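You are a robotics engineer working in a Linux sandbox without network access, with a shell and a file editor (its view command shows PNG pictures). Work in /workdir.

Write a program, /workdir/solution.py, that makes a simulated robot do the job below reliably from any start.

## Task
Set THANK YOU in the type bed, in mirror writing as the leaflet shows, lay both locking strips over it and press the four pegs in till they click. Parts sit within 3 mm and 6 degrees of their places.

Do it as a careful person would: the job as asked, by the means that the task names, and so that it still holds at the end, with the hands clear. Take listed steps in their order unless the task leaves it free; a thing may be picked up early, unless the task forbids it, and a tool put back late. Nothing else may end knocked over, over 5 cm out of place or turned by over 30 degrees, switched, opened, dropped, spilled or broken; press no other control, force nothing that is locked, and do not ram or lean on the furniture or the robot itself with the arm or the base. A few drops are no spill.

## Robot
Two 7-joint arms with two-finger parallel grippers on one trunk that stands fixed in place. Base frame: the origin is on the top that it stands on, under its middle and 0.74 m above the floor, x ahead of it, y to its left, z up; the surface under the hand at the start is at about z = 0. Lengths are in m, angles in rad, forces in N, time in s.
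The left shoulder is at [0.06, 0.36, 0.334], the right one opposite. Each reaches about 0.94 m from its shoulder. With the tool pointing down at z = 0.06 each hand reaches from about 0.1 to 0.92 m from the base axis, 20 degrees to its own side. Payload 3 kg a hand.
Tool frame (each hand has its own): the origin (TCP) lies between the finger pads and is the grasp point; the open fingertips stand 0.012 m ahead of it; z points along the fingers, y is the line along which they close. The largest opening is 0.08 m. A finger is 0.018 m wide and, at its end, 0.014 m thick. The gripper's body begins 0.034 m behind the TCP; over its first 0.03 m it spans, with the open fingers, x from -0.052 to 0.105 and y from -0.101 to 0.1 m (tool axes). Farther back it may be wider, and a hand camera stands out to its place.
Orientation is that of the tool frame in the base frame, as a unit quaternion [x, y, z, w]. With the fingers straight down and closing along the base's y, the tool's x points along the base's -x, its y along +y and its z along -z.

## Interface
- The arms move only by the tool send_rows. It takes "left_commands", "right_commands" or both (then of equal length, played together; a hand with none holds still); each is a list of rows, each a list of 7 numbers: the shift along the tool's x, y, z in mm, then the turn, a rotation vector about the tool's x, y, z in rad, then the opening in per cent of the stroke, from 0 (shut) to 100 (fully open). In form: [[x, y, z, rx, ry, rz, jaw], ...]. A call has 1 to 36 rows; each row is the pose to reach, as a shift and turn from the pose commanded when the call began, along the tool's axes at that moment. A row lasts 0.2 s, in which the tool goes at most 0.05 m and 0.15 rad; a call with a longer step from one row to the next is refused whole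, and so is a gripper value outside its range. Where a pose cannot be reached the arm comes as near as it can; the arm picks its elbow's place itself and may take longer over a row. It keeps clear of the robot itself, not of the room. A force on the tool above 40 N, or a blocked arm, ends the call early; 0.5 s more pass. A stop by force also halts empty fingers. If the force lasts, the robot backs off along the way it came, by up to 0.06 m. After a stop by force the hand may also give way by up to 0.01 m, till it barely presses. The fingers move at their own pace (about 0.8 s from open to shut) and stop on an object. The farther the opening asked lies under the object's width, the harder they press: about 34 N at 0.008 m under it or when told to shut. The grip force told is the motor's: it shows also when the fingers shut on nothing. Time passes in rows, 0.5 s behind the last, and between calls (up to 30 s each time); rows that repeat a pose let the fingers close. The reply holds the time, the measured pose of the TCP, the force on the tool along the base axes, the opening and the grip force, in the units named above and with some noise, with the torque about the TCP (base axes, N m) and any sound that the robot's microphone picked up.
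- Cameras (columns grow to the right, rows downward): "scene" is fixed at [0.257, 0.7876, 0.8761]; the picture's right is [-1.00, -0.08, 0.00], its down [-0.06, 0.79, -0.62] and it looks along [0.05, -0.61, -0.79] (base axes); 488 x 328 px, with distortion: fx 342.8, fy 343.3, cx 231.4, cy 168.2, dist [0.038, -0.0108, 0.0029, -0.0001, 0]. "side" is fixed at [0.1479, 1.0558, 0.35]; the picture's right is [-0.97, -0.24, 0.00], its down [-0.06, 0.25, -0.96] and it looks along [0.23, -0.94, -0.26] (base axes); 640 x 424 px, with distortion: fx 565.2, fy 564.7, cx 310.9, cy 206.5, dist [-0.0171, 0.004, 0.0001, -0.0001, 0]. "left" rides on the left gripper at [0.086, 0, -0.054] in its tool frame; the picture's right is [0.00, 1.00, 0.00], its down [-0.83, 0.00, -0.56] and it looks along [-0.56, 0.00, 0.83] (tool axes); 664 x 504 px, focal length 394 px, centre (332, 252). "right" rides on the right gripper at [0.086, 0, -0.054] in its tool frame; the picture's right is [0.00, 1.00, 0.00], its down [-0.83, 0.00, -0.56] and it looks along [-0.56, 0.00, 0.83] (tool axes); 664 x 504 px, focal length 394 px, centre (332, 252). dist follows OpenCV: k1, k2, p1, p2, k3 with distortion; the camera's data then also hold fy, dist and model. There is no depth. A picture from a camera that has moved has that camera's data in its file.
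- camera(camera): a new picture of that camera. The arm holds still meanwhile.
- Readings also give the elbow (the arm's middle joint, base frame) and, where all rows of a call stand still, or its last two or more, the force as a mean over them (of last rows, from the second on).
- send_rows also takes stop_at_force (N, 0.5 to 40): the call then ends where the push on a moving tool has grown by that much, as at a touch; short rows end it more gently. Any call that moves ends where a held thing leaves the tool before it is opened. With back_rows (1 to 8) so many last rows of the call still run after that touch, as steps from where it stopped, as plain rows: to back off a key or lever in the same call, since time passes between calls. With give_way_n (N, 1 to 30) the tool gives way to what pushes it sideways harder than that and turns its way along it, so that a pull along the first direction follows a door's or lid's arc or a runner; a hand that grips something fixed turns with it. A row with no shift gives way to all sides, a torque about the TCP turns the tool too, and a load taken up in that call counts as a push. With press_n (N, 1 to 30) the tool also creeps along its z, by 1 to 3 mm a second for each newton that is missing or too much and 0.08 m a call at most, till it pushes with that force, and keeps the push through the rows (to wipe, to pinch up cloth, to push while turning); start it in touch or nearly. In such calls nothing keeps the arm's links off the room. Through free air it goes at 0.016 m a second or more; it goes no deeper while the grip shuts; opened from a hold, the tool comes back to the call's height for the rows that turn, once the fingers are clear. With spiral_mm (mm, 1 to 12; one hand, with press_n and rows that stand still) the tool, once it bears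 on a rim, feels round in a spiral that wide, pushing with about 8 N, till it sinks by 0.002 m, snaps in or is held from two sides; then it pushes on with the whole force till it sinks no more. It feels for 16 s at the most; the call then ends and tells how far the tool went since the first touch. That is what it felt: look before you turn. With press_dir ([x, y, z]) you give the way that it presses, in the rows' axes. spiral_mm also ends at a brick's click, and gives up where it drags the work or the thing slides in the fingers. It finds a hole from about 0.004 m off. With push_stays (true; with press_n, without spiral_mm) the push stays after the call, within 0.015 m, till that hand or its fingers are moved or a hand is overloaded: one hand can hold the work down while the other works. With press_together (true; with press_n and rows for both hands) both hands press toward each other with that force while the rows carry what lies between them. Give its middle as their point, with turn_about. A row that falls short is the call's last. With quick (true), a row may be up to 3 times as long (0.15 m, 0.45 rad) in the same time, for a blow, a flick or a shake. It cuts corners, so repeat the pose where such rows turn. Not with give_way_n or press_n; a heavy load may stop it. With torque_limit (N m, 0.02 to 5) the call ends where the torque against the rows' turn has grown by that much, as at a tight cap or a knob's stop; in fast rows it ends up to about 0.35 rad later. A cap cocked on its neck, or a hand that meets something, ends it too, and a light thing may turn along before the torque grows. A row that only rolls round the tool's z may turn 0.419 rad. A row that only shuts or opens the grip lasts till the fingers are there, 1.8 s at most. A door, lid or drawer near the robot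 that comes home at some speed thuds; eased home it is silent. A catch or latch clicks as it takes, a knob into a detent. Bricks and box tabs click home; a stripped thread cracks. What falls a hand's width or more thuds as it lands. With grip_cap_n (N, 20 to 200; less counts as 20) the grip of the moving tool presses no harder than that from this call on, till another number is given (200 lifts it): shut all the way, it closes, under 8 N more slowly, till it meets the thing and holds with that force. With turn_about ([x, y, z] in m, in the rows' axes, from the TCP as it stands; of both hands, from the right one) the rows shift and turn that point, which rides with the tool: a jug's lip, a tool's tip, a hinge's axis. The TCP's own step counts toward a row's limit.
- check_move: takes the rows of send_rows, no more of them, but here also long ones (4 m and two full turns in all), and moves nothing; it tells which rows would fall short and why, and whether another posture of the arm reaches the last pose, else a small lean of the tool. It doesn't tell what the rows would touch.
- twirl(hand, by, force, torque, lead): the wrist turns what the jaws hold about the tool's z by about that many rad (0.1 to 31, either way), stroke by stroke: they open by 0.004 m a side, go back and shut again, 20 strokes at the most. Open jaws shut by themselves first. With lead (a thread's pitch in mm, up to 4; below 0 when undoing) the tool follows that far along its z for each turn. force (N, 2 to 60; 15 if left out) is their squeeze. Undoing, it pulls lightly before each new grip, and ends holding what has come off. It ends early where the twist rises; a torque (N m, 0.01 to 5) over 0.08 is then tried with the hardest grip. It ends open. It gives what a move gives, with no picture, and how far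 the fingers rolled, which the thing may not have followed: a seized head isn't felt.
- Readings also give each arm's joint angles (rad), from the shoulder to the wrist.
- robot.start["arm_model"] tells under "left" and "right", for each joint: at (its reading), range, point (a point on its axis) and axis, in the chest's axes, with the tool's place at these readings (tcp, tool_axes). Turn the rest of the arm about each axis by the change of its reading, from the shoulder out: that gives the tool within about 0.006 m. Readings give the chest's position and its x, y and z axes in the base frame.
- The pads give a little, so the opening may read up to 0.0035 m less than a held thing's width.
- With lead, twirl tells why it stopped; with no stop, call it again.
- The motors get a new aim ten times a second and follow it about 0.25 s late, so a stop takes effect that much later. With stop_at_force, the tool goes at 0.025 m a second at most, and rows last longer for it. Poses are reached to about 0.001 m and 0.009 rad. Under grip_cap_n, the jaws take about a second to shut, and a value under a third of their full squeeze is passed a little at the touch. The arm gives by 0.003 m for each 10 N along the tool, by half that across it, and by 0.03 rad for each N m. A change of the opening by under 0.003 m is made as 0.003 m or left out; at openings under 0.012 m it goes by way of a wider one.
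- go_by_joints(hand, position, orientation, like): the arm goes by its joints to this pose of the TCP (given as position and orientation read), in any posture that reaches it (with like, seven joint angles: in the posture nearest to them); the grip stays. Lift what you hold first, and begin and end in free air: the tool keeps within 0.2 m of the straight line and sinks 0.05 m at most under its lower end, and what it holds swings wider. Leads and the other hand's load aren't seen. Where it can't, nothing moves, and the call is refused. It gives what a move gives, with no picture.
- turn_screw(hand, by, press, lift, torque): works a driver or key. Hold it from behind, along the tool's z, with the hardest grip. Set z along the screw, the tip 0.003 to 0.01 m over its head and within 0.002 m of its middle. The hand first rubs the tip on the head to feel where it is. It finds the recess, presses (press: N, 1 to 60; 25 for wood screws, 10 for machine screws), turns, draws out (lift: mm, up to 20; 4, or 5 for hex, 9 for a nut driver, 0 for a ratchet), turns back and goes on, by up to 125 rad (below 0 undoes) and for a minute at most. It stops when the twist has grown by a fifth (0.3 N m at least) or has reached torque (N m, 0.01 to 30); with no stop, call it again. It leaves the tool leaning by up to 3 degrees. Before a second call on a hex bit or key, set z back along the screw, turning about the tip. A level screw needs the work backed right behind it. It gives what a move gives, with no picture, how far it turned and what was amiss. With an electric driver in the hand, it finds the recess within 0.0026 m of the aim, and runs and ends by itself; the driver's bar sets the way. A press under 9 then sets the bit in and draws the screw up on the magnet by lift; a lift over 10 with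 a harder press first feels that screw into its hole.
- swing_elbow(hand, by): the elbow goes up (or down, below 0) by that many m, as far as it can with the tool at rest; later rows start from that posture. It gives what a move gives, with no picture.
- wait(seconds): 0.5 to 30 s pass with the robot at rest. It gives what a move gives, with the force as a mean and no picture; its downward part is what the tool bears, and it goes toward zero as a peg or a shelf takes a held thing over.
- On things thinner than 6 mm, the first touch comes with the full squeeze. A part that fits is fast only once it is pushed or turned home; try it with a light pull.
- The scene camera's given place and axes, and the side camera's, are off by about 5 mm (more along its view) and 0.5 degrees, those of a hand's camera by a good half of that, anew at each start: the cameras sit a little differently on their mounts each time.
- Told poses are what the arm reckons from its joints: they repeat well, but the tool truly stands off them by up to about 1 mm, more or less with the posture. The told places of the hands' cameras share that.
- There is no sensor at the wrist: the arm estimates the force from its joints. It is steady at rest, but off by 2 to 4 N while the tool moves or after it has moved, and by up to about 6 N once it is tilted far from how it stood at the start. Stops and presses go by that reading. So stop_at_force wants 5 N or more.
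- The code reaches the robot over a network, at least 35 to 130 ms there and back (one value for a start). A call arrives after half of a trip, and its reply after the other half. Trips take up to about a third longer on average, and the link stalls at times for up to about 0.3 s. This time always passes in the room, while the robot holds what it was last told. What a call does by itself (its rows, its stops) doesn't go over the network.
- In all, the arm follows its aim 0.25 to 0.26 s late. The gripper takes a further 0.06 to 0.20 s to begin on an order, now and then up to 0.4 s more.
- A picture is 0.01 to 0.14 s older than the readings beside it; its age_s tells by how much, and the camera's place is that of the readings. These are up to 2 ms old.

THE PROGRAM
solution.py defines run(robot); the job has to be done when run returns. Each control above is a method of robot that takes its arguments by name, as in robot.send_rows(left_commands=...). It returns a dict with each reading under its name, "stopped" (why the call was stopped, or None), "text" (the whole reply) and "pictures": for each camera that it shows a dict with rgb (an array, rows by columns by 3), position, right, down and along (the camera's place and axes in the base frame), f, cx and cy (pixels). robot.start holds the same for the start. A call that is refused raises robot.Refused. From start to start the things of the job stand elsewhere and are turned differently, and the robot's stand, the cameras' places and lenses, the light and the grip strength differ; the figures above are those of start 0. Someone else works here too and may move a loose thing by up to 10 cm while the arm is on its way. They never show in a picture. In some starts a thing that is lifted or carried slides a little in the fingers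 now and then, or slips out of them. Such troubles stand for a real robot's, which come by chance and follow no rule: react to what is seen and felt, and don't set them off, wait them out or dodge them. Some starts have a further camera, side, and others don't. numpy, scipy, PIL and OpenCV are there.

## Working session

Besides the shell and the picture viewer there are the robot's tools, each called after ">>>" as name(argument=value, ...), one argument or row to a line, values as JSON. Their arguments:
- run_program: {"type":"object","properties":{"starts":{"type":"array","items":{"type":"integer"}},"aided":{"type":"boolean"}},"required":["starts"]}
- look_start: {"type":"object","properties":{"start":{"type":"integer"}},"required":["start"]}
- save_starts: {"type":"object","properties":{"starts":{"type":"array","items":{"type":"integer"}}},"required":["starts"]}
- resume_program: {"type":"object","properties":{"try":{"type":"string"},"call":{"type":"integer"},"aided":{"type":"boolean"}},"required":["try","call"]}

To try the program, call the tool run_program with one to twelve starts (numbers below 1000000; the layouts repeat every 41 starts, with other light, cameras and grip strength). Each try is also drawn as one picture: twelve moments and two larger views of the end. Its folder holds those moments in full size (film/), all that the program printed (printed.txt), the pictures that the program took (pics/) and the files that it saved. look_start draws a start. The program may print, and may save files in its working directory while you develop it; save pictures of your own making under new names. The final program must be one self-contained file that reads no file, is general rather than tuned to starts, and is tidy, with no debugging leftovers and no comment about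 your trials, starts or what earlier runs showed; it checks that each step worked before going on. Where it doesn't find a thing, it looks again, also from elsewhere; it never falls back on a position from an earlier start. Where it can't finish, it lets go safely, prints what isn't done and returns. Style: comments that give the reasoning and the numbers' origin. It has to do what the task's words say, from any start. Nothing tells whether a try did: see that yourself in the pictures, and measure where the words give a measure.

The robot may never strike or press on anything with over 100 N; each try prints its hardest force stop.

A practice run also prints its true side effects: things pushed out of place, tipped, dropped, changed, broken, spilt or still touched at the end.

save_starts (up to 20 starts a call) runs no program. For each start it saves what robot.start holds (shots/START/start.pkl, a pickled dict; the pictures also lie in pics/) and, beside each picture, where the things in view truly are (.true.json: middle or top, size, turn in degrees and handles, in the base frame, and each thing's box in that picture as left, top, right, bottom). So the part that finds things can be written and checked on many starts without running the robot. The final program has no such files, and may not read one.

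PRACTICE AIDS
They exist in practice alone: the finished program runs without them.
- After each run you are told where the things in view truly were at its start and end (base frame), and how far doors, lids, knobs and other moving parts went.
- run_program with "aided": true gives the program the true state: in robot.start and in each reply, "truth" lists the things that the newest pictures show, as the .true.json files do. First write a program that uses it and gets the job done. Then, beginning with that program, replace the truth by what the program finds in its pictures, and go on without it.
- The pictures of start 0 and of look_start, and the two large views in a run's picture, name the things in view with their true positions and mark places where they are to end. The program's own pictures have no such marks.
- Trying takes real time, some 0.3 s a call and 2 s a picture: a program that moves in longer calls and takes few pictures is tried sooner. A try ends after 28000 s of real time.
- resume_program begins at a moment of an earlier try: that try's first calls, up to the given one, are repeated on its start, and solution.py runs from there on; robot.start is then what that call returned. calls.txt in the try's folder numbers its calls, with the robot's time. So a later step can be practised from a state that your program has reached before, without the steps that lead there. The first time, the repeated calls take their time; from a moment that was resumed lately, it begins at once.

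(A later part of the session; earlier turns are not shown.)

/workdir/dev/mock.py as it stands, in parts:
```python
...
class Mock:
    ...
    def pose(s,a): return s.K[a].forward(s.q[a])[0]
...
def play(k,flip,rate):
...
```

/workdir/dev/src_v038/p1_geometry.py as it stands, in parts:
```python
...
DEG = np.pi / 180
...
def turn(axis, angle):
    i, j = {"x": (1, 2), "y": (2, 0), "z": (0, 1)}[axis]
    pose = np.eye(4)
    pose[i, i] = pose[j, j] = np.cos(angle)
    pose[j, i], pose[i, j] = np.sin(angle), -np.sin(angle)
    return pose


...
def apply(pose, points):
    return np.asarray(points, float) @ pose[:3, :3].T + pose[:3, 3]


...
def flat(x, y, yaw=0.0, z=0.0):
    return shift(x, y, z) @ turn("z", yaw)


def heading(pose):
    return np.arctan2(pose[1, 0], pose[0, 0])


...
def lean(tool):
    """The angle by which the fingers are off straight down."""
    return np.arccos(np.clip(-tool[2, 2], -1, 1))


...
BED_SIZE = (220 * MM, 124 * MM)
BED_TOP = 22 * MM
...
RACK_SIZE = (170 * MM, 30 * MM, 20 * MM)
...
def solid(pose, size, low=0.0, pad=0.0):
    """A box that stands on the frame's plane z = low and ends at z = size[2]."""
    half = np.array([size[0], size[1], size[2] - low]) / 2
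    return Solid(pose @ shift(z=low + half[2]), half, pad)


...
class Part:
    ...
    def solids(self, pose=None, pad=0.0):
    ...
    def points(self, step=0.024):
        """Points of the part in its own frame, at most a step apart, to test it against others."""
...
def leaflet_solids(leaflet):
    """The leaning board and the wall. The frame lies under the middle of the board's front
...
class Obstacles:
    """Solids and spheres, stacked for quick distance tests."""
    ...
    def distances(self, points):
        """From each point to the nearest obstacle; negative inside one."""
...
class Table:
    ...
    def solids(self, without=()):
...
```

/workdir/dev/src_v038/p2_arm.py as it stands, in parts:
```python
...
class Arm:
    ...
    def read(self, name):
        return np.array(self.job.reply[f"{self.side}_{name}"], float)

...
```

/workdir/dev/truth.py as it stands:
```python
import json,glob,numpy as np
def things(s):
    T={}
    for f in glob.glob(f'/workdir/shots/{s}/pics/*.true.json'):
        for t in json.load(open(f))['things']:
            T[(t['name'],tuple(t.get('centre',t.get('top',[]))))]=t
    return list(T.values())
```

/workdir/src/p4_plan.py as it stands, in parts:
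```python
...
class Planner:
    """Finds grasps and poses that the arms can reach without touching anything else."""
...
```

```bash
cd /workdir && sed -n 330,700p src/p3_vision.py
```

```text
    starts = ((0, 0), (-0.01, 0), (0.01, 0), (0, -0.01), (0, 0.01))
    return best_fit(fit([view], BED_SHAPES, bed @ shift(x, y), reach=8 * MM) for x, y in starts)


def fit_mount(arm, views, bed):
    """The camera's mount (off by some 3 mm and 0.3 degrees) and the bed's pose, together."""
    def placing(numbers, view):
        return (inverse(view.told @ arm.mount @ from_twist(numbers[:6]))
                @ bed @ from_twist(numbers[6:]))

    def misses(numbers):
        return np.concatenate([numbers / spread] + [
            (view.pixels(apply(placing(numbers, view), sockets)) - seen).ravel() / 2
            for view, seen in sightings])

    # First so that the bed lies where each picture alone has it, then edge by edge.
    spread = np.array([4 * MM] * 3 + [0.008] * 3 + [0.01, 0.01, 0.3 * MM, 0.001, 0.001, 0.05])
    sockets = np.array([place[:3, 3] for place in PEG_PLACES])
    sightings = [(view, view.project(apply(fit_bed_near(view, bed).pose, sockets)))
                 for view in views]
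    rough = least_squares(misses, np.zeros(12), x_scale=spread, loss="soft_l1").x
    fine, agreement, seen = adjust(views, BED_SHAPES, lambda more, view: placing(rough + more, view),
                                   spread, 3 * MM)
    arm.mount = arm.mount @ from_twist((rough + fine)[:6])
    return Fit(bed @ from_twist((rough + fine)[6:]), agreement, seen)


# ---------------------------------------------------------------- finding things

def rectangle(points):
    """Pose (x along the long side) and size of the smallest rectangle round these points."""
    (x, y), size, angle = cv2.minAreaRect((points[:, :2] / MM).astype(np.float32))
    return flat(x * MM, y * MM, (angle + 90 * (size[1] > size[0])) * DEG), np.sort(size)[::-1] * MM


def find_bed(view):
    """A grey patch of the bed's size that has its pockets and sockets."""
    grey = (colour(view.rgb, "wood") < 0.1) & (colour(view.rgb, "green") < 0.35)
    grey &= view.rgb.mean(2) < 190
    grey = cv2.morphologyEx(grey.astype(np.uint8), cv2.MORPH_OPEN, np.ones((3, 3))) > 0
    fits = []
    for _, points in view.blobs(grey, BED_TOP, (0.008, 0.045)):
        pose, size = rectangle(points)
        if (abs(size - BED_SIZE) < 0.045).all():
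            fits += [fit_bed_near(view, pose @ turn("z", half)) for half in (0, np.pi)]
    return best_fit(fit for fit in fits if fit.seen > 200)


def find_leaflet(views, bed):
    """The leaflet stands beyond the bed and faces it: search for pale paper on wood."""
    along = np.linspace(-0.195, 0.195, 14)
    rim = [(x, 0, 0.009, x, -0.012, 0) for x in along]
    rim += [(s * 0.203, 0, z, s * 0.225, 0, z) for s in (-1, 1) for z in (0.02, 0.04, 0.06)]
    lean = turn("x", -LEAFLET_LEAN)
    pairs = np.stack([apply(lean, np.array(rim)[:, :3]), np.array(rim)[:, 3:]], axis=1)
    pairs[len(along):, 1] = apply(lean, pairs[len(along):, 1])
    poses = np.array([bed @ flat(x, y, yaw * DEG) for x in np.arange(-0.25, 0.251, 0.01)
                      for y in np.arange(0.14, 0.4, 0.006) for yaw in range(-12, 13, 2)])
    points = np.einsum("nij,pj->npi", poses[:, :3, :3], pairs.reshape(-1, 3)) + poses[:, None, :3, 3]
    scores = np.zeros(len(poses))
    for view in views:
        pixels = view.project(points)
        wood = view.sample(colour(view.rgb, "wood").clip(0.1, 0.3), pixels).reshape(len(poses), -1, 2)
        visible = view.clear(pixels).reshape(len(poses), -1, 2).all(2)
        scores += ((wood[..., 1] - wood[..., 0]) * visible).sum(1)
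    return fit(views, [LEAFLET_SHAPE], poses[scores.argmax()], reach=8 * MM)


def find_rack(views):
    """Four dark holes in wood, 40 mm apart, in a row."""
    for view in views:
        light = view.rgb.mean(2)
        around = cv2.medianBlur(view.rgb.astype(np.uint8), 31).astype(np.float32)
        dark = (light < 0.5 * around.mean(2)) & (colour(around, "wood") > 0.15)
        holes = np.array([points.mean(0)[:2] for _, points
                          in view.blobs(dark, RACK_SIZE[2], (20 * MM ** 2, 110 * MM ** 2))])
        for a, b in itertools.combinations(holes, 2):
            if (abs(np.linalg.norm(b - a) - 120 * MM) < 4 * MM
                    and cdist([a + (b - a) / 3, b + (a - b) / 3], holes).min(1).max() < 3 * MM):
                return flat(*(a + b) / 2, np.arctan2(*(b - a)[::-1]))
    return None


PATCH = np.stack(np.meshgrid(*[np.arange(-16, 16.1, 0.8) * MM] * 2), axis=-1)


def unit_rows(rows):
    rows = rows - rows.mean(-1, keepdims=True)
    return rows / (np.linalg.norm(rows, axis=-1, keepdims=True) + 1e-9)


@cache
def letter_templates():
    """Each letter at every 6 degrees on PATCH, centred on its ink: letters, the blocks' poses
    on the patch, and the pictures as unit rows."""
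    letters, poses, rows, grid = [], [], [], PATCH.reshape(-1, 2)
    for letter, lines in STROKES.items():
        ink = np.vstack([np.linspace(a, b, 24) for line in lines for a, b in zip(line, line[1:])])
        ink = ink * LETTER_HALF
        middle = grid[cdist(grid, ink).min(1) < STROKE_RADIUS].mean(0)
        for yaw in np.arange(0, 360, 6) * DEG:
            pose = turn("z", yaw) @ shift(*-middle)
            inked = ink @ pose[:2, :2].T + pose[:2, 3]
            letters.append(letter)
            poses.append(pose)
            rows.append((0.5 + (STROKE_RADIUS - cdist(grid, inked).min(1)) / (2 * MM)).clip(0, 1))
    return letters, poses, unit_rows(np.array(rows))


Sighting = namedtuple("Sighting", "name pose agreement distance")


def sight_blocks(view):
    red = colour(view.rgb, "red")
    letters, poses, templates = letter_templates()
    height = BLOCK_TOP - MM
    for _, points in view.blobs(coloured(view.rgb, "red"), height, (35 * MM ** 2, 330 * MM ** 2)):
        middle = points.mean(0)
        if np.linalg.norm(points - middle, axis=1).max() > 19 * MM:
            continue
        patch = view.project(middle + np.dstack([PATCH, 0 * PATCH[..., 0]]))
        likeness = templates @ unit_rows(view.sample(red.clip(0.05, 0.7), patch).ravel())
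        ranked = np.argsort(-likeness)
        rivals = [next(k for k in ranked if letters[k] == letter)
                  for letter in list(dict.fromkeys(letters[k] for k in ranked[:40]))[:2]]
        fits = [(letters[k], fit([view], [SHAPES[letters[k]]], shift(*middle[:2]) @ poses[k],
                                 reach=1.5 * MM), likeness[k])
                for k in rivals if likeness[k] > max(0.55, likeness.max() - 0.08)]
        if fits:
            letter, found, _ = max(fits, key=lambda each: each[1].agreement + each[2])
            yield letter, found


def sight_strips(view):
    for row in ROW_Y:
        mask = coloured(view.rgb, SHAPES[row].colour)
        for _, points in view.blobs(mask, STRIP_THICK, (0.0012, 0.008)):
            pose, size = rectangle(points)
            missing = STRIP_LENGTH[row] - size[0]
            if -0.018 < missing < 0.45 * STRIP_LENGTH[row] and abs(size[1] - STRIP_WIDTH) < 0.018:
                # One end may be hidden or out of the picture.
                yield row, best_fit(fit([view], [SHAPES[row]], pose @ shift(x), reach=4 * MM)
                                    for x in (0, -missing / 2, missing / 2))


def sight_pegs(view):
    """A peg lies on its head, level or sloping down to its tip, or it stands on either end."""
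    rests = [flat(0, 0, yaw * DEG, HEAD_RADIUS * np.cos(slope)) @ turn("y", np.pi / 2 - slope)
             for yaw in range(0, 360, 15) for slope in (0, PEG_SLOPE)]
    rests += [shift(z=PEG_HALF) @ turn("x", over) for over in (0, np.pi)]
    # The peg's outline has its middle 3.5 mm inside the head.
    middles = [apply(rest, (0, 0, 3.5 * MM)) for rest in rests]
    for pixels, _ in view.blobs(coloured(view.rgb, "brass"), HEAD_RADIUS, (90 * MM ** 2, 520 * MM ** 2)):
        poses = [shift(*view.ground(pixels.mean(0), middle[2])[0] - middle) @ rest
                 for rest, middle in zip(rests, middles)]

        def overlap(pose):
            hulls = [cv2.convexHull(view.project(apply(pose, piece)).astype(np.float32))
                     for piece in SHAPES["peg"].pieces]
            corner = pixels.min(0) - 20
            drawn = np.zeros((np.ptp(pixels, axis=0) + 41)[::-1], np.uint8)
            for hull in hulls:
                cv2.fillConvexPoly(drawn, np.round(hull - corner).astype(np.int32), 1)
            shared = drawn[tuple((pixels - corner).T[::-1])].sum()
            return shared / (drawn.sum() + len(pixels) - shared)

        def refined(ranked):
            """Seen along its axis a peg looks much the same from both ends, so both are tried."""
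            reverse = next(pose for pose in ranked if pose[:3, 2] @ ranked[0][:3, 2] < -0.5)
            return best_fit(fit([view], [SHAPES["peg"]], pose, reach=2.5 * MM)
                            for pose in (*ranked[:2], reverse))

        # From straight above the two ways of lying look much alike; level is the likelier one.
        poses.sort(key=overlap, reverse=True)
        level, sloped = (refined([pose for pose in poses if (0.1 < pose[2, 2] < 0.9) == slopes])
                         for slopes in (False, True))
        yield "peg", sloped if sloped.agreement > level.agreement + 0.1 else level


def in_plain_view(view, name, pose):
    """A part that is cut off may pass for another. Half of a strip is enough, though."""
    points = apply(pose, np.vstack(SHAPES[name].pieces))
    return view.clear(view.project(points)).mean() > (0.45 if name in ROW_Y else 0.97)


def sight_parts(view, table):
    """The loose parts that a picture shows resting on the table. Prints on the leaflet and the
    wall are told by the line of sight, and so is what is in the bed."""
    tall, sightings = Obstacles(table.tall_solids()), []
    # True fits agree along some three quarters of the outline or more, less for shiny pegs.
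    for finder, least in ((sight_blocks, 0.75), (sight_strips, 0.7), (sight_pegs, 0.6)):
        for name, found in finder(view):
            place = found.pose[:3, 3] + [0, 0, BLOCK_TOP * (name in STROKES)]
            raised = [place[2] + 0.012] + [LETTER_TOP - 0.01] * (name == "peg")
            over_bed = [apply(inverse(table.bed), view.ground(view.project(place), height)[0])
                        for height in raised]
            if (found.agreement > least and view.distance(place) < 0.52
                    and tall.let_see(view.pose[:3, 3], place) and in_plain_view(view, name, found.pose)
                    and all((abs(point[:2]) > np.array(BED_SIZE) / 2).any() for point in over_bed)):
                sightings.append(Sighting(name, found.pose, found.agreement, view.distance(place)))
    return sightings


# ---------------------------------------------------------------- finding a fallen part

def stray_colour(view, name, table):
    """Two masks: the part's colour where no known thing accounts for it, and what can't be
    judged because a known thing of a like colour is in the way."""
    like = {"peg": ["peg"], "long": []}.get(name, [*STROKES, "short"])
    pieces = [apply(part.pose, piece) for part in table.parts if part.name in like
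              for piece in SHAPES[part.name].pieces]
    if name in STROKES:   # the pink strip's shaded walls are as red as a letter
        pieces += [corners_of(part.solids(pad=MM)[0]) for part in table.parts if part.name == "short"]
    if name == "peg":
        pieces += [apply(table.bed, piece) for piece in BED_SHAPES[1].pieces]
    pieces.append(corners_of(leaflet_solids(table.leaflet)[0]))
    in_front = [piece for piece in pieces if apply(inverse(view.pose), piece)[:, 2].min() > 0.01]
    masked = view.hidden | view.paint(in_front, grow=5)
    return coloured(view.rgb, SHAPES[name].colour) & ~masked, masked


def stray_spots(view, name, table):
    """Pixels at the middles of patches that could be this part, the largest patch first."""
    tall, least = Obstacles(table.tall_solids()), {"peg": 70, "long": 900, "short": 600}.get(name, 8)
    most = 400 if name in STROKES else 8000
    patches = view.blobs(stray_colour(view, name, table)[0], 0.02, (least * MM ** 2, most * MM ** 2))
    return [pixels.mean(0) for pixels, points in sorted(patches, key=lambda each: -len(each[0]))
            if view.distance(points.mean(0)) < 0.6 and tall.let_see(view.pose[:3, 3], points.mean(0))]


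def apply_all(poses, points):
    return points @ poses[:, :3, :3].transpose(0, 2, 1) + poses[:, None, :3, 3]


def eyes_in(poses, view):
    """The camera's place in each of these frames."""
    return (view.pose[:3, 3] - poses[:, None, :3, 3]) @ poses[:, :3, :3]


@cache
def block_edges():
    """Points on a block's edges, the edges' directions, and the normals of the two faces that
    meet there. The faces between the foot and the body count as hidden."""
    rows, axes = [], np.eye(3)
    for box, inner in ((solid(np.eye(4), FOOT), 1), (solid(np.eye(4), BODY, FOOT[2]), -1)):
        for k, first, second, along in itertools.product(range(3), (-1, 1), (-1, 1), (-0.6, 0, 0.6)):
            normals = np.array([first * axes[k - 1], second * axes[k - 2]])
            point = apply(box.pose, (normals.sum(0) + along * axes[k]) * (box.half - BEVEL / 4))
            rows.append([point, axes[k], *normals * (normals[:, 2:] != inner)])
    return np.array(rows).transpose(1, 0, 2)


def edge_misfit(view, middle):
    """A function that tells, for poses of a block, how far its edges are from edges of the
    picture that run the same way, in m."""
    points, directions, *normals = block_edges()
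    light, scale = np.log(view.rgb.mean(2) + 12), view.distance(middle) / view.focal
    dx, dy = (cv2.Sobel(light, cv2.CV_32F, k, 1 - k) for k in (1, 0))
    edges = cv2.Canny(*((1000 * slope).astype(np.int16) for slope in (dx, dy)), 120, 240, L2gradient=True)
    ways, angles = 8, np.arctan2(dx, -dy)
    maps = np.array([cv2.distanceTransform(
        ((edges == 0) | (abs(wrap(2 * (angles - k * np.pi / ways))) > 0.7)).astype(np.uint8),
        cv2.DIST_L2, 3) for k in range(ways)])

    def misfit(poses):
        pixels, ahead = (view.project(apply_all(poses, points + step * directions)) for step in (0, MM))
        run, sight = ahead - pixels, eyes_in(poses, view) - points
        way = np.round(np.arctan2(run[..., 1], run[..., 0]) * ways / np.pi).astype(int) % ways
        shown = np.any([(sight * normal).sum(2) > 0 for normal in normals], axis=0) & view.clear(pixels)
        x, y = np.round(pixels).astype(int).clip(0, np.array(light.shape[::-1]) - 1).transpose(2, 0, 1)
        gaps = np.minimum(maps[way, y, x] * scale, 5 * MM)
        return ((gaps * shown).sum(1) + 5 * MM) / (shown.sum(1) + 1)

    return misfit


def search_pose(views, name, spot, table):
    """The pose of a part that may lie any way up and on anything, from pictures taken all round
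    it. The first picture has it at the pixel `spot`."""
    random, shape = np.random.default_rng(0), SHAPES[name]
    sizes = np.array([np.linalg.norm(np.ptp(piece, axis=0)) for piece in shape.pieces])
    chosen = random.choice(len(sizes), 80, p=sizes / sizes.sum())
    cloud = np.array([random.dirichlet((1, 1)) @ random.choice(shape.pieces[k], 2) for k in chosen])
    if name in ROW_Y:   # its shape is the top face alone, but the walls have the colour too
        cloud[:, 2] *= random.random(len(cloud))
    span = np.linalg.norm(cloud - cloud.mean(0), axis=1).max()
    masks = [stray_colour(view, name, table) for view in views]

    # Its height is where the other pictures have most of the colour.
    middle = max((views[0].ground(spot, height)[0] for height in np.arange(0, 0.08, 0.003)),
                 key=lambda point: sum(len(view.near(mask, point, 0.8 * span))
                                       for view, (mask, _) in zip(views, masks)))

    def colour_misfit(view, mask, masked):
        """A function that tells how far the shape is from the colour and the colour from the shape."""
        found, scale = view.near(mask, middle, 1.7 * span), view.distance(middle) / view.focal
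        samples = (random.choice(found, 20) if len(found) else np.zeros((1, 2))).astype(np.float32)
        to_colour = cv2.distanceTransform((~mask).astype(np.uint8), cv2.DIST_L2, 3) * ~masked
        weight = min(1.0, len(found) * scale ** 2 / (0.3 * span ** 2))

        def misfit(poses):
            pixels = view.project(apply_all(poses, cloud))
            shown = np.ones(pixels.shape[:2], bool)
            if name in STROKES:   # seen from behind, the body hides most of its letter
                eye = eyes_in(poses, view)
                share = (cloud[:, 2] - BODY[2]) / np.maximum(cloud[:, 2] - eye[..., 2], 1e-6)
                crossing = cloud[:, :2] + share[..., None] * (eye[..., :2] - cloud[:, :2])
                shown = (abs(crossing) > np.array(BODY[:2]) / 2 - BEVEL / 2).any(-1)
            outward = (np.minimum(view.sample(to_colour, pixels) * scale, span / 3) * shown).mean(1)
            pixels = np.where(shown[..., None], pixels, 1e4).astype(np.float32)
            squares = ((pixels ** 2).sum(2)[..., None] - 2 * pixels @ samples.T).min(1)
            inward = np.sqrt(abs(squares + (samples ** 2).sum(1))) * scale
            return outward + weight * np.minimum(inward, span / 3).mean(1)

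        return misfit

    body = Part(name, None).points()
    supports = Obstacles([TABLE_TOP] + [each for each in table.solids()
                                        if Obstacles([each]).distances(middle[None]) < span + 0.04])

    def rest_misfit(poses):
        """It neither sinks into the table nor floats."""
        points = apply_all(poses, body)
        afloat = supports.distances(points.reshape(-1, 3)).reshape(len(poses), -1).min(1)
        return np.maximum(np.maximum(-points[..., 2].min(1), afloat) - 3 * MM, 0)

    terms = [rest_misfit] + [colour_misfit(view, *pair) for view, pair in zip(views, masks)]
    if name in STROKES:   # a toppled block may show no more than a sliver of its letter
        terms += [edge_misfit(view, middle) for view in views]

    def placed(turns, middles):
        poses = np.tile(np.eye(4), (len(middles), 1, 1))
        poses[:, :3, :3] = turns.as_matrix()
        if name in ROW_Y:   # a strip's faces are alike, so the upper one counts as its top
            poses[poses[:, 2, 2] < 0, :3, 1:3] *= -1
        poses[:, :3, 3] = middles - poses[:, :3, :3] @ cloud.mean(0)
        return poses

    # 6000 attitudes are some 13 degrees apart. Ever fewer of the best get ever smaller jolts.
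    poses = placed(Rotation.from_quat(random.normal(size=(6000, 4))), np.tile(middle, (6000, 1)))
    costs = sum(term(poses) for term in terms)
    for jolt, keep in zip(np.geomspace(1, 0.06, 16), np.geomspace(300, 10, 16).astype(int)):
        tries = poses[np.argsort(costs)[:keep]].repeat(1800 // keep, axis=0)
        steps = jolt * random.normal(size=(len(tries), 6))
        steps[::1800 // keep] = 0
        tries = placed(Rotation.from_rotvec(0.2 * steps[:, :3]) * Rotation.from_matrix(tries[:, :3, :3]),
                       apply_all(tries, cloud.mean(0))[:, 0] + span / 4 * steps[:, 3:])
        costs = sum(term(tries) for term in terms).reshape(keep, -1)
        poses, costs = tries.reshape(keep, -1, 4, 4)[np.arange(keep), costs.argmin(1)], costs.min(1)
    # A block's four sides are much alike. The colour tells little of a narrow strip's roll or
    # of a shiny peg's slope.
    changes = ([turn("z", quarter * np.pi / 2) for quarter in range(4)] if name in STROKES
               else [turn("x", roll) for roll in (-0.2, 0, 0.2)] if name in ROW_Y
               else [np.eye(4)] + [turn(axis, tilt) for axis in "xy" for tilt in (-0.35, 0.35)])
    found = best_fit(refit(views, name, pose @ change)
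                     for pose in poses[np.argsort(costs)[:4]] for change in changes)
    return best_fit([found, refit(views, name, found.pose)])


def refit(views, name, pose):
    """Fit a part's outline all ways. Pictures from different postures disagree by a millimetre,
    so each is judged alone."""
    shapes = [Shape("any", BLOCK_WOOD.pieces)] if name in STROKES else [SHAPES[name]]
    found, alone = fit(views, shapes, pose, (3 * MM,) * 3 + (0.15,) * 3, 2.5 * MM), []
    for view in views:
        sight = apply(inverse(found.pose), view.pose[:3, 3])
        letter = [SHAPES[name]] * int(name in STROKES and sight[2] > 0.35 * np.linalg.norm(sight))
        alone.append(fit([view], shapes + letter, found.pose, (MM,) * 3 + (0.03,) * 3, 1.5 * MM))
    return found._replace(agreement=np.average([each.agreement for each in alone],
                                               weights=[each.seen + 1 for each in alone]))
```

```bash
cd /workdir && sed -n 625,655p runs/041_start90/log.txt | cut -c1-210; echo; grep -h "stop_at_force': \(22\|30\|35\|18\)" runs/04[01]_*/log.txt | sed -E "s/.*stop_at_force': ([0-9]+)\} \[[^]]*\] F \[[^]]*\] w[0-9.]+ *(\{'heard': '[a-z]+'\})? *(.{0,38}).*/\1 \2 \3/" | sort | uniq -c
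```

```text
    fit (view132, view133) any moved [-0.1  0.1  0. ] [ 0.2 -0.2 -0. ] 0.79 240
    #789 t1225.2 send_rows left {'stop_at_force': 10} [418.8  75.4 127. ] F [-0.4 -0.1  1.2] w32.7  
    #789 grip left peg<[432.2   9.7   9. ] [-45.6  80.  -90. ]> Grasp(top w18 <[ 0.   0.  14.5] [ 80.   0. 180.]>) <[ 0.2  0.4 14.4] [ 79.7   0.  180. ]>
      -> True 
    -> left 
  #792 set_part  left <[-60. -29.  34.] [-80.   0.   0.]>
       best best Fit(<[280.4 110.8  75.8] [-170.1    0.1   -0.1]> 0.86 132)
       in hand view134 ok off grasp [ 0.8 -1.   0.4 -0.2 -0.2 -0. ]
    #798 t1236.2 send_rows left {'stop_at_force': 8} [281.1 110.4  64.9] F [-0.3  1.2  0.4] w16.5  
       best best Fit(<[280.4 113.1  52.5] [-170.6    4.9   -0.5]> 0.62 130)
       best best Fit(<[280.3 111.3  49.6] [-170.6   -0.3    0.4]> 0.85 132)
       in hand view135 ok off grasp [ 0.8 -0.8  0.8 -0.2  0.  -0. ]
    fit (view135) dark moved [0. 0. 0.] [0. 0. 0.] 0.00 3
    #803 t1241.3 send_rows left {'stop_at_force': 7} [281.4 109.7  60.3] F [-0.3  1.3 -0.4] w16.5  the force on the tool changed by as much as was asked; the c
    #804 t1253.0 send_rows left {'press_n': 11, 'spiral_mm': 4} [281.8 114.3  53.2] F [-1.  -0.5  0. ] w16.5 {'first touch': [0.0007, 0.0047, -0.0051]} it sank and bears again, or is held from two sides; the co
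    #806 press  left peg<[281.3 109.   33.4] [-170.2    0.     0. ]> <[281.1 110.6  34.3] [-170.3   -0.     0. ]> 2
         best press Fit(<[281.6 112.8  37.2] [-170.3   -1.2   -0.2]> 0.64 120)
      #810 t1260.2 send_rows left {'stop_at_force': 22} [281.2 109.7  63.2] F [-0.1 -0.3  1. ] w0.0  the force on the tool changed by as much as was asked; the c
      #812 t1264.3 send_rows left {'stop_at_force': 30} [281.1 110.1  62.1] F [-1.  -0.5  2.5] w0.0  the force on the tool changed by as much as was asked; the c
      #814 t1268.4 send_rows left {'stop_at_force': 35} [281.6 111.   58.2] F [-0.4 -0.8  0.5] w0.0 {'heard': 'snap'} the force on the tool passed its limit at 47 N (the readings
      #816 t1272.4 send_rows left {'stop_at_force': 18} [279.7 111.8  58.4] F [0.  0.  2.3] w0.0  the force on the tool changed by as much as was asked; the c
    -> True 
#817 bring  peg <[ 60. -29.  34.] [-0.  0.  0.]>
  #817 pick  peg<[ 405.  -365.5    9. ] [117.3   0.   90. ]> <[ 60. -29.  34.] [-0.  0.  0.]>
    #817 picking 
      -> (right, Grasp(lower w8 <[ -5.   0. -11.] [-0.  0. 90.]>)) 0.0s
    #822 measure  view137 peg<[ 405.  -365.5    9. ] [117.3   0.   90. ]>
    #825 t1282.4 send_rows right {'stop_at_force': 10} [ 409.5 -376.    15.2] F [-0.1  0.8  0.2] w18.6  
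    #828 grip right peg<[ 404.9 -366.2    9. ] [117.1   0.   90. ]> Grasp(lower w8 <[ -5.   0. -11.] [-0.  0. 90.]>) <[-10.9   0.4   4.8] [  0.2   0.1 -90.3]>
      -> True 
    #830 t1288.7 send_rows right {'stop_at_force': 15} [ 409.6 -375.7   55.5] F [ 0.3  0.1 -1.9] w0.0  the held thing left the tool; the commanded pose is now the 

      6 18  
     90 18  the force on the tool changed by as mu
     37 22  the force on the tool changed by as mu
     10 22 {'heard': 'snap'} 
     47 22 {'heard': 'snap'} the force on the tool changed by as mu
      1 22 {'heard': 'snap'} the force on the tool passed its limit
      1 30  the force on the tool changed by as mu
      2 30 {'heard': 'snap'} 
     33 30 {'heard': 'snap'} the force on the tool changed by as mu
      1 30 {'heard': 'snap'} the force on the tool passed its limit
      1 35 {'heard': 'snap'} the force on the tool passed its limit
```

```bash
cd /workdir && n=$(grep -n "missed block K" runs/041_start92/log.txt | head -1 | cut -d: -f1); sed -n "$((n-14)),$((n+14))p" runs/041_start92/log.txt | cut -c1-200
```

```text
    #214 shows_set  view40 N <[-30.  29.  12.] [180.   0.   0.]>
      fit (view40) dark moved [ 0.  -0.1  0. ] [-0.  0.  0.] 0.87 295
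      fit (view40) red moved [ 0.4 -0.5  0. ] [ 0.  -0.   0.4] 0.93 91
      -> True 
    -> True 
#214 bring  K <[-60.  29.  12.] [-0.  0.  0.]>
  #214 pick  K<[327.6 319.    0. ] [179.1   0.    0. ]> <[-60.  29.  12.] [-0.  0.  0.]>
    #214 picking 
      -> (right, Grasp(top w24 <[ 0.  0. 30.] [ 180.    0. -180.]>)) 0.0s
    #214 park left array
    #221 measure  view41 K<[327.6 319.    0. ] [179.1   0.    0. ]>
    #224 t344.1 send_rows right {'stop_at_force': 10} [326.7 317.9  30.9] F [0.7 1.  0.2] w35.4  
    #227 grip right K<[327.  318.1   0. ] [179.2   0.    0. ]> Grasp(top w24 <[ 0.  0. 30.] [ 180.    0. -180.]>) <[-0.4  0.3 30.5] [-179.8    0.   180. ]>
      -> False 
    !! Setback the right hand missed block K
  #230 pick  K<[327.  318.1   0. ] [179.2   0.    0. ]> <[-60.  29.  12.] [-0.  0.  0.]>
    #230 picking 
      -> (right, Grasp(top w24 <[ 0.  0. 30.] [ -0.   0. 180.]>)) 0.0s
    #234 measure  view42 K<[327.  318.1   0. ] [179.2   0.    0. ]>
    #234 park right array
    #240 measure  view43 K<[388.  341.5   0. ] [179.9   0.    0. ]>
      fit (view43) red moved [-1.6  2.   0. ] [0.  0.  0.1] 0.99 101
    #240 picking 
      -> (right, Grasp(top w24 <[ 0.  0. 30.] [ 180.    0. -180.]>)) 0.0s
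    #240 park left array
    #248 measure  view44 K<[386.4 343.5   0. ] [-179.9    0.     0. ]>
    #251 t391.6 send_rows right {'stop_at_force': 10} [385.9 341.5  31.1] F [-0.8  1.8  0.1] w35.0  
    #254 grip right K<[385.8 341.7   0. ] [-179.7    0.     0. ]> Grasp(top w24 <[ 0.  0. 30.] [ 180.    0. -180.]>) <[ 0.5  0.1 30.3] [-179.8   -0.2  180. ]>
      -> True 
```

```bash
cd /workdir && cat dev/mock.py; cat shots/0/pics/000_scene.true.json 2>/dev/null | head -c 600; ls shots/0 shots/0/pics
```

```text
# mock.py <flip> <trouble rate> [layouts] : kinematic robot with fake vision
exec(open('dev/lib.py').read()); exec(open('dev/truth.py').read())
import os, traceback
B=load('dev/beds.pkl'); B[0]=(flat(0.26,0.15,-np.pi/2),B[0][1])
W=None; VERB=int(os.environ.get('V',0))
class Thing(Part):
    holder=None; rel=None
class Mock:
    class Refused(Exception): pass
    def __init__(s,k,flip,rate):
        s.start=dict(R0(k).start); s.rate=rate; s.rnd=np.random.default_rng(k*7+flip)
        chest=shift(*s.start['chest position']); chest[:3,:3]=np.array(s.start['chest axes']).T
        s.K={a:Kinematics(s.start['arm_model'][a],chest) for a in SIDES}
        s.F={a:Kinematics(s.start['arm_model'][a],chest) for a in SIDES}
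        for a in SIDES: s.F[a].low,s.F[a].high=np.array(s.start['arm_model'][a]['range']).T
        s.q={a:np.array(s.start[a+'_joint angles']) for a in SIDES}; s.w={a:0.08 for a in SIDES}; s.ask={a:0.08 for a in SIDES}
        s.T=Table(stand_solids([s.K[a].shoulder for a in SIDES])); s.T.bed,s.T.leaflet=B[k]; s.t=0; s.n={}; s.notes=[]; s.worst={}; s.carryz=[]; s.meet=set(); s.rack=None
        for t in things(k):
            n=short(t['name']); x,y,_=t.get('centre',t.get('top')); yaw=t['yaw']*DEG
            if 'rack' in t['name']: s.T.rack=flat(x,y,yaw); continue
            if n in SHAPES: s.T.parts.append(Thing(n,flat(x,y,yaw+flip*np.pi,0.009)@turn('y',np.pi/2) if n=='peg' else flat(x,y,yaw)))
        s.missing=[n for n,c in [(n,1) for n in list('THANKYOU')+['long','short']]+[('peg',4)] for _ in range(c-sum(p.name==n for p in s.T.parts))]
        for n in s.missing:
            p=Thing(n,None); s.drop(p,apply(s.T.bed,(0.2,0,0)),0.3); s.T.parts.append(p)
    def drop(s,p,at,r):
        for _ in range(500):
            xy=at[:2]+s.rnd.uniform(-r,r,2); yaw=s.rnd.uniform(0,6.3); r*=1.005
            pose=flat(*xy,yaw,0.009)@turn('y',np.pi/2) if p.name=='peg' else flat(*xy,yaw)
            if Obstacles(s.T.solids(without=[p])).distances(apply(pose,p.points())).min()>0.008: p.pose=pose; return
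    def pose(s,a): return s.K[a].forward(s.q[a])[0]
    def reply(s,stopped=None,**more):
        r=dict(stopped=stopped,time_s=s.t,**more)
        for a in SIDES:
            P=s.pose(a); r[a+'_position']=P[:3,3]; r[a+'_orientation']=Rotation.from_matrix(P[:3,:3]).as_quat(); r[a+'_joint angles']=s.q[a].copy(); r[a+'_grip_width']=s.w[a]
        return r
    def sph(s,a): return s.K[a].spheres(s.q[a],hand_spheres(s.w[a]))
    def watch(s,a,how):
        P=s.pose(a); held=[p for p in s.T.parts if p.holder and a in p.holder]
        for p in held: p.pose=P@p.holder[a]
        S=s.sph(a); o=SIDES[a=='left']
        def rec(k,g):
            if g<s.worst.get(k,(9,))[0]: s.worst[k]=(g,s.t,a)
        ob=Obstacles(s.T.solids(without=[p for p in s.T.parts if p.holder])+[solid(np.eye(4),(4,4,0),-1.)])
        rec(how+' arm',ob.gap(S[4:13])); 
        if how=='J':
            rec('J hand',ob.gap(S[13:])); rec('J other',sphere_gap(S,s.sph(o)))
            if held: s.carryz.append(P[2,3])
            for p in held: rec('J load',ob.distances(apply(p.pose,p.points())).min())
    def count(s,n): s.n[n]=s.n.get(n,0)+1
    def go_by_joints(s,hand,position,orientation,like):
        s.count('J'); q=np.array(like); dq=abs(q-s.q[hand]).max(); a,b=s.pose(hand)[:3,3],np.array(position)
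        dev=low=0
        for s.q[hand] in s.K[hand].line(s.q[hand],q,0.04)[1:]:
            s.watch(hand,'J'); p=s.pose(hand)[:3,3]; u=np.clip((p-a)@(b-a)/max((b-a)@(b-a),1e-9),0,1)
            dev=max(dev,np.linalg.norm(p-a-u*(b-a))); low=max(low,min(a[2],b[2])-p[2])
        if dev>0.2 or low>0.05: s.notes.append(f'dev{dev:.2f}/low{low:.2f}')
        s.t+=0.7+max(dq/0.75,np.linalg.norm(b-a)/0.3); s.trouble(hand)
        return s.reply()
    def trouble(s,hand):
        if s.rnd.random()<s.rate:
            held=[p for p in s.T.parts if p.holder and hand in p.holder]
            if held and len(held[0].holder)==1:
                p=held[0]; p.holder=None; s.w[hand]=0.0; s.drop(p,p.pose[:3,3],0.05); s.notes.append('SLIP '+p.name)
            elif not held and s.rnd.random()<0.5:
                loose=[p for p in s.T.parts if not p.placed and not p.holder and p.name not in 'EL']
                tgt=getattr(s,'target',None); loose=[p for p in loose if tgt is not None and np.linalg.norm(p.pose[:3,3]-tgt.pose[:3,3])<0.01] or loose
                if loose: p=loose[s.rnd.integers(len(loose))]; s.drop(p,p.pose[:3,3],0.07); s.notes.append('MOVE '+p.name)
    def rowposes(s,k):
        a='left' if 'left_commands' in k else 'right'; R=np.array(k[a+'_commands']); P=s.pose(a)
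        return a,[P@from_twist(np.r_[r[:3]*MM,r[3:6]]) for r in R],R[:,6]*0.0008
    def check_move(s,**k):
        s.count('C'); a,poses,_=s.rowposes(k); q=s.q[a]
        for P in poses:
            q=s.F[a].trace(q,P)
            if q is None: return {a+' hand would fall short':1}
        return {}
    def send_rows(s,stop_at_force=None,press_n=None,spiral_mm=None,press_dir=None,**k):
        s.count('R'); a,poses,jaws=s.rowposes(k); last=s.pose(a); more={}
        assert 1<=len(poses)<=36
        for P in poses:
            d,an=apart(last,P)
            if d>0.0501 or an>0.1501: raise s.Refused(f'step {d} {an}')
            s.t+=max(0.2,d/0.025 if stop_at_force else 0); last=P
            q=s.F[a].solve(s.q[a],P)
            if q is None: s.notes.append('SHORT'); break
            s.q[a]=q; s.watch(a,'R')
        s.t+=0.7; P=s.pose(a)
        if (stop_at_force or 0)>20:
            p=min(s.T.parts,key=lambda p:p.off(P)); p.pose[2,3]=PEG_PLACES[0][2,3]; more['heard']='snap'
        if abs(jaws[-1]-s.ask[a])>1e-6:
            s.ask[a]=jaws[-1]; s.t+=0.5
            for p in s.T.parts:
                if p.holder and a in p.holder and jaws[-1]>s.w[a]:
                    del p.holder[a]; p.placed=not p.holder and (abs(apply(inverse(s.T.bed),p.pose[:3,3])[:2])<np.array(BED_SIZE)/2).all() and p.pose[2,3]<0.04
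                    if not p.holder and not p.placed and apply(p.pose,p.points())[:,2].min()>0.004: s.notes.append('DROPPED '+p.name)
            s.w[a]=jaws[-1]
            if jaws[-1]==0:
                for p in s.T.parts:
                    if not p.placed and Obstacles(p.solids()).distances(apply(P,[(0,0,0.008)])).min()<0.001:
                        p.holder=(p.holder or {})|{a:inverse(P)@p.pose}; s.w[a]=s.grasp.width-0.001
        return s.reply(**more)
    def camera(s,camera):
        s.count('P'); s.count('P'+s.tag); C=s.pose(camera)@CAMERA_IN_TOOL
        return dict(pictures={camera:dict(rgb=np.zeros((504,664,3),np.uint8),position=C[:3,3],right=C[:3,0],down=C[:3,1],along=C[:3,2],f=394,cx=332,cy=252)})
    tag=''
def visible(view,p):
    place=p.pose[:3,3]+[0,0,BLOCK_TOP*(p.name in STROKES)]
    sol=W.T.tall_solids()+[b._replace(pad=7*MM) for o in W.T.parts if o is not p and o.kind=='block' for b in o.solids()]
    return (not p.holder and not p.placed and view.distance(place)<0.52 and Obstacles(sol,view.links).let_see(view.pose[:3,3],place+[0,0,0.005])[0] and in_plain_view(view,p.name,p.pose))
def find_bed(view):
    return Fit(W.T.bed,0.9,400) if view.clear(view.project(apply(W.T.bed,slab(BED_SIZE,[BED_TOP])))).all() else Fit(None,0,0)
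def find_leaflet(views,bed): return Fit(W.T.leaflet,0.9,100)
def fit_mount(arm,views,bed):
    if len(views)<4: W.notes.append(f'cal{arm.side[0]}{len(views)}')
    return Fit(bed,0.9,100)
def find_rack(views): return W.T.rack
def sight_parts(view,table): return [Sighting(p.name,p.pose.copy(),0.9,view.distance(p.pose[:3,3])) for p in W.T.parts if visible(view,p)]
def fit(views,shapes,pose,*a,**k):
    n=next((n for n in SHAPES if SHAPES[n] is shapes[0]),None)
    ok=n is None or any(p.name==n and np.linalg.norm(p.pose[:3,3]-pose[:3,3])<0.004 for p in W.T.parts)
    return Fit(pose.copy(),0.9 if ok else 0.2,100)
def stray_spots(view,name,table):
    known=[p for p in table.parts if p.name==name]
    return [view.project(p.pose[:3,3]+[0,0,.02*(name in STROKES)]) for p in W.T.parts if p.name==name and visible(view,p) and not any(np.linalg.norm(k.pose[:3,3]-p.pose[:3,3])<0.01 for k in known)]
def search_pose(*a): return Fit(None,0,0)
Job.shows_set=lambda self,view,name,place:any(p.name==name and np.linalg.norm(p.pose[:3,3]-(W.T.bed@place)[:3,3])<0.003 for p in W.T.parts) and bool(view.clear(view.project((W.T.bed@place)[:3,3]+[0,0,.01])))
_grip=Arm.grip
def grip(self,part,grasp,in_hand): W.grasp=grasp; return _grip(self,part,grasp,in_hand)
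Arm.grip=grip
def wrapm(cls,n,sym=None):
    f=getattr(cls,n)
    def g(self,*a,**k):
        old=W.tag
        if cls is Job: W.tag=n[:4] if n in('survey','search','inspect','calibrate') else old
        if n=='pick': W.target=a[0]
        if sym: W.notes.append(sym(self,*a))
        if VERB: print(f'{W.t:.0f}',n,getattr(self,'side',''),[str(x) if isinstance(x,(Part,str)) else x[:3,3] if isinstance(x,np.ndarray) and x.shape==(4,4) else '' for x in a],flush=True)
        try: return f(self,*a,**k)
        except Setback as e:
            if not getattr(e,'told',0): e.told=1; W.notes.append(f'[{e}]')
            if VERB: print('   !!',e)
            raise
        finally: W.tag=old
    setattr(cls,n,g)
for n in('survey','inspect','calibrate','pick','set_part','hand_over','bring'): wrapm(Job,n)
wrapm(Job,'search',lambda s,n,*a:'SEARCH'+n+'G'*(not a)); wrapm(Job,'put_down',lambda s,a,p:'~'+a.held.name); wrapm(Arm,'travel'); wrapm(Arm,'park')
_meet=Planner.meeting
def meeting(self,g):
    r=_meet(self,g); W.meet.add(tuple((r[0][:3,3]*100).round().astype(int).tolist())); return r
Planner.meeting=meeting
def play(k,flip,rate):
    global W
    W=Mock(k,flip,rate); t=time.process_time()
    import io,contextlib
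    out=io.StringIO()
    try:
        with contextlib.redirect_stdout(sys.stdout if VERB else out): run(W)
    except Exception: traceback.print_exc()
    ok=sum(p.placed for p in W.T.parts)
    print(k,'OK' if ok==14 and out.getvalue().startswith('Done') else 'FAIL '+out.getvalue(),f'z{np.percentile(W.carryz,[50,90,100]).round(2)} {W.meet} t{W.t:.0f} cpu{time.process_time()-t:.0f}',' '.join(f'{a}{b}' for a,b in W.n.items() if a not in 'C'),'|',' '.join(f'{a}:{b[0]*1000:.0f}'+f'@{b[1]:.0f}'*int(b[0]<0.008) for a,b in W.worst.items()),'|',' '.join(W.notes),('missing',W.missing) if W.missing else '',flush=True)
if __name__=='__main__':
    for k in map(int,sys.argv[3:]) if len(sys.argv)>3 else range(41): play(k,int(sys.argv[1]),float(sys.argv[2]))
{"time_s": 0.0, "things": [{"name": "letter t block", "centre": [0.382, 0.247, 0.019], "size": [0.024, 0.028, 0.037], "yaw": -94.0, "tilt": 0, "foot_top_z": [0.0, 0.037], "box": [196, 199, 207, 213]}, {"name": "letter h block", "centre": [0.29, -0.015, 0.019], "size": [0.024, 0.028, 0.037], "yaw": 174.0, "tilt": 0, "foot_top_z": [0.0, 0.037], "box": [234, 136, 242, 149]}, {"name": "letter a block", "centre": [0.429, 0.376, 0.019], "size": [0.024, 0.028, 0.037], "yaw": 89.0, "tilt": 0, "foot_top_z": [0.0, 0.037], "box": [173, 238, 185, 252]}, {"name": "letter n block", "centre": [0.449, -0.023,shots/0:
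pics
start.pkl

shots/0/pics:
000_left.json
000_left.png
000_left.true.json
000_right.json
000_right.png
000_right.true.json
000_scene.json
000_scene.png
000_scene.true.json
000_side.json
000_side.png
000_side.true.json
```

```bash
cd /workdir && cat > dev/mock2.py <<'EOF'
# mock2.py <rate> <first seed> <last seed>: the mock on made-up layouts drawn like the real ones
import sys
src=open('dev/mock.py').read().split("if __name__")[0]; exec(src)
_init=Mock.__init__
def gaps(T,p):
    pts=apply(p.pose,p.points(0.008))
    g=lambda sol:Obstacles(sol).distances(pts).min()
    return dict(stand=g(T.stand),leaf=g(leaflet_solids(T.leaflet)),bed=g([solid(T.bed,(*BED_SIZE,BED_TOP))]),parts=g([b for o in T.parts if o is not p and o.pose is not None for b in o.solids()]+([solid(T.rack,RACK_SIZE)] if T.rack is not None else [])))
POOL={'block':[],'strip':[],'peg':[]}; LEAST={}
for k in range(41):
    m=Mock(k,0,0)
    for p in m.T.parts:
        if p.name in 'EL' or p.name in m.missing: continue
        POOL[p.kind].append(p.pose[:3,3]-m.T.bed[:3,3])
        if not m.missing:
            for n,g in gaps(m.T,p).items(): LEAST.setdefault((p.kind,n),[]).append(g)
if len(sys.argv)<2:
    for key,v in LEAST.items(): print(key,(np.percentile(v,[0,1,5])*1000).round())
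    sys.exit()
LEAST={key:min(v)-0.004 for key,v in LEAST.items()}
SEED=0
def init(s,k,flip,rate):
    _init(s,k,flip,rate); s.rnd=np.random.default_rng(SEED); s.missing=[]
    movers=sorted([p for p in s.T.parts if p.name not in 'EL'],key=lambda p:p.kind!='strip')
    for p in movers: p.pose=None
    for p in movers:
        while True:
            xy=s.T.bed[:2,3]+POOL[p.kind][s.rnd.integers(len(POOL[p.kind]))][:2]+s.rnd.uniform(-0.025,0.025,2); yaw=s.rnd.uniform(0,6.3)
            p.pose=flat(*xy,yaw,0.009)@turn('y',np.pi/2) if p.name=='peg' else flat(*xy,yaw)
            if all(g>max(LEAST[p.kind,n],0.001) for n,g in gaps(s.T,p).items()): break
Mock.__init__=init
for SEED in range(int(sys.argv[2]),int(sys.argv[3])):
    k=SEED%41
    if k==19: continue
    print('seed',SEED,end=' '); play(k,0,float(sys.argv[1]))
EOF
OMP_NUM_THREADS=1 python dev/mock2.py
```

```text
('block', 'stand') [-1. 16. 37.]
('block', 'leaf') [ 8. 15. 28.]
('block', 'bed') [ 3. 15. 23.]
('block', 'parts') [17. 18. 22.]
('strip', 'stand') [13. 22. 73.]
('strip', 'leaf') [13. 15. 18.]
('strip', 'bed') [1. 3. 8.]
('strip', 'parts') [-6. -6. -3.]
('peg', 'stand') [ 7. 22. 59.]
('peg', 'leaf') [15. 16. 26.]
('peg', 'bed') [-1.  0. 14.]
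('peg', 'parts') [-3. -3. 18.]
```

```bash
cd /workdir && (OMP_NUM_THREADS=1 timeout 3000 python dev/mock2.py 0 0 82 > /tmp/m2a.txt 2>&1 &) ; OMP_NUM_THREADS=1 timeout 3000 python dev/mock2.py 0 82 164 > /tmp/m2b.txt 2>&1; sleep 5; cat /tmp/m2a.txt /tmp/m2b.txt | grep -c OK
```

```text
0
```

```bash
cd /workdir && tail -n 8 /tmp/m2a.txt /tmp/m2b.txt | cut -c1-250; pgrep -af mock2
```

```text
==> /tmp/m2a.txt <==
  File "/workdir/dev/mock2.py", line 8, in gaps
    return dict(stand=g(T.stand),leaf=g(leaflet_solids(T.leaflet)),bed=g([solid(T.bed,(*BED_SIZE,BED_TOP))]),parts=g([b for o in T.parts if o is not p and o.pose is not None for b in o.solids()]+([solid(T.rack,RACK_SIZE)] if T.rack is not None else [
                                                                                                                   ~^^^^^^^^^^^^^^^^^^^^^^^^^^^^^^^^^^^^^^^^^^^^^^^^^^^^^^^^^^^^^^^^^^^^^^^^^^^^^^^^^^^^^^^^^^^^^^^^^^^^^^^^^^^^^^^^^^^^^^^^^^^^^^^^^^^^^^
  File "/workdir/dev/mock2.py", line 7, in <lambda>
    g=lambda sol:Obstacles(sol).distances(pts).min()
                 ~~~~~~~~~^^^^^
  File "SRC", line 306, in __init__
IndexError: too many indices for array: array is 1-dimensional, but 3 were indexed

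==> /tmp/m2b.txt <==
  File "/workdir/dev/mock2.py", line 8, in gaps
    return dict(stand=g(T.stand),leaf=g(leaflet_solids(T.leaflet)),bed=g([solid(T.bed,(*BED_SIZE,BED_TOP))]),parts=g([b for o in T.parts if o is not p and o.pose is not None for b in o.solids()]+([solid(T.rack,RACK_SIZE)] if T.rack is not None else [
                                                                                                                   ~^^^^^^^^^^^^^^^^^^^^^^^^^^^^^^^^^^^^^^^^^^^^^^^^^^^^^^^^^^^^^^^^^^^^^^^^^^^^^^^^^^^^^^^^^^^^^^^^^^^^^^^^^^^^^^^^^^^^^^^^^^^^^^^^^^^^^^
  File "/workdir/dev/mock2.py", line 7, in <lambda>
    g=lambda sol:Obstacles(sol).distances(pts).min()
                 ~~~~~~~~~^^^^^
  File "SRC", line 306, in __init__
IndexError: too many indices for array: array is 1-dimensional, but 3 were indexed
```

```bash
cd /workdir && sed -i 's/g=lambda sol:Obstacles(sol).distances(pts).min()/g=lambda sol:Obstacles(sol).distances(pts).min() if sol else 1/' dev/mock2.py && (OMP_NUM_THREADS=1 timeout 3000 python dev/mock2.py 0 0 82 > /tmp/m2a.txt 2>&1 &) ; OMP_NUM_THREADS=1 timeout 3000 python dev/mock2.py 0 82 164 > /tmp/m2b.txt 2>&1; sleep 60; cat /tmp/m2a.txt /tmp/m2b.txt | grep -c OK
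```

```text
Still running in the background as job /tmp/bash_jobs.1000/08f893a9e577 (pid 9110).
```

```bash
cd /workdir && cat /tmp/m2a.txt /tmp/m2b.txt | grep -c " OK "; cat /tmp/m2a.txt /tmp/m2b.txt | grep -v " OK " | cut -c1-500
```

```text
123
seed 35 35 FAIL Not done (the long strip is not in its place: the left hand missed the long strip). Still to be set: the long strip, a peg, a peg, a peg, a peg.
 z[0.1  0.13 0.14] set() t1051 cpu51 J203 P215 Pcali6 Psurv41 R391 Pinsp4 | J arm:26 J hand:3@0 J other:12 R arm:17 J load:14 | ~T ~H ~N ~U [the left hand missed the long strip] [the left hand missed the long strip] [the left hand missed the long strip] [the left hand missed the long strip] [the left hand missed the long strip] [the left hand missed the long strip] [the left hand missed the long strip] [the left hand missed the long strip] [the left hand missed the long strip] [the left hand mis
```

```bash
cd /workdir && cat > /tmp/v.py <<'EOF'
import sys
sys.argv=['x','0','0','0']
exec(open('dev/mock2.py').read())
SEED=35
_p=Planner.picking
def picking(self):
    a,g=_p(self)
    if self.part.name=='long' and not hasattr(W,'c') or getattr(W,'c',9)<6:
        W.c=getattr(W,'c',0)+1
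        T=self.part.pose@g.tool
        print(a.side,g.hold,g.width,self.part.pose[:3,3],heading(self.part.pose)/DEG,'tool',T[:3,3],lean(T)/DEG, gaps(W.T,next(p for p in W.T.parts if p.name=='long')))
    return a,g
Planner.picking=picking
_pr=print
import builtins
def print(*a,**k): _pr(*[str(x)[:200] for x in a],file=sys.stderr)
play(35,0,0)
EOF
OMP_NUM_THREADS=1 python /tmp/v.py 2>&1 | cut -c1-300
```

```text
left top 0.038 [0.195 0.487 0.   ] -18.23056730474144 tool [0.254 0.467 0.017] 25.000000000000004 {'stand': np.float64(0.04164416898348111), 'leaf': np.float64(0.29921930794447643), 'bed': np.float64(0.27679419032364916), 'parts': np.float64(0.16101182287985696)}
left top 0.038 [0.195 0.487 0.   ] -18.23056730474144 tool [0.226 0.477 0.017] 29.99999999999999 {'stand': np.float64(0.04164416898348111), 'leaf': np.float64(0.29921930794447643), 'bed': np.float64(0.27679419032364916), 'parts': np.float64(0.16101182287985696)}
left top 0.038 [0.195 0.487 0.   ] -18.23056730474144 tool [0.254 0.467 0.017] 29.99999999999999 {'stand': np.float64(0.04164416898348111), 'leaf': np.float64(0.29921930794447643), 'bed': np.float64(0.27679419032364916), 'parts': np.float64(0.16101182287985696)}
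left top 0.038 [0.195 0.487 0.   ] -18.23056730474144 tool [0.198 0.486 0.017] 42.0 {'stand': np.float64(0.04164416898348111), 'leaf': np.float64(0.29921930794447643), 'bed': np.float64(0.27679419032364916), 'parts': np.float64(0.16101182287985696)}
left top 0.038 [0.195 0.487 0.   ] -18.23056730474144 tool [0.227 0.476 0.017] 42.0 {'stand': np.float64(0.04164416898348111), 'leaf': np.float64(0.29921930794447643), 'bed': np.float64(0.27679419032364916), 'parts': np.float64(0.16101182287985696)}
left top 0.038 [0.195 0.487 0.   ] -18.23056730474144 tool [0.255 0.467 0.017] 42.0 {'stand': np.float64(0.04164416898348111), 'leaf': np.float64(0.29921930794447643), 'bed': np.float64(0.27679419032364916), 'parts': np.float64(0.16101182287985696)}
Not done (the long strip is not in its place: the left hand missed the long strip). Still to be set: the long strip, a peg, a peg, a peg, a peg.
35 FAIL  z[0.1  0.13 0.14] set() t1051 cpu58 J203 P215 Pcali6 Psurv41 R391 Pinsp4 | J arm:26 J hand:3@0 J other:12 R arm:17 J load:14 | ~T ~H ~N ~U [the left hand missed the long strip] [the left hand missed the long strip] [the left hand missed the long strip] [the left hand missed the long strip] 
```

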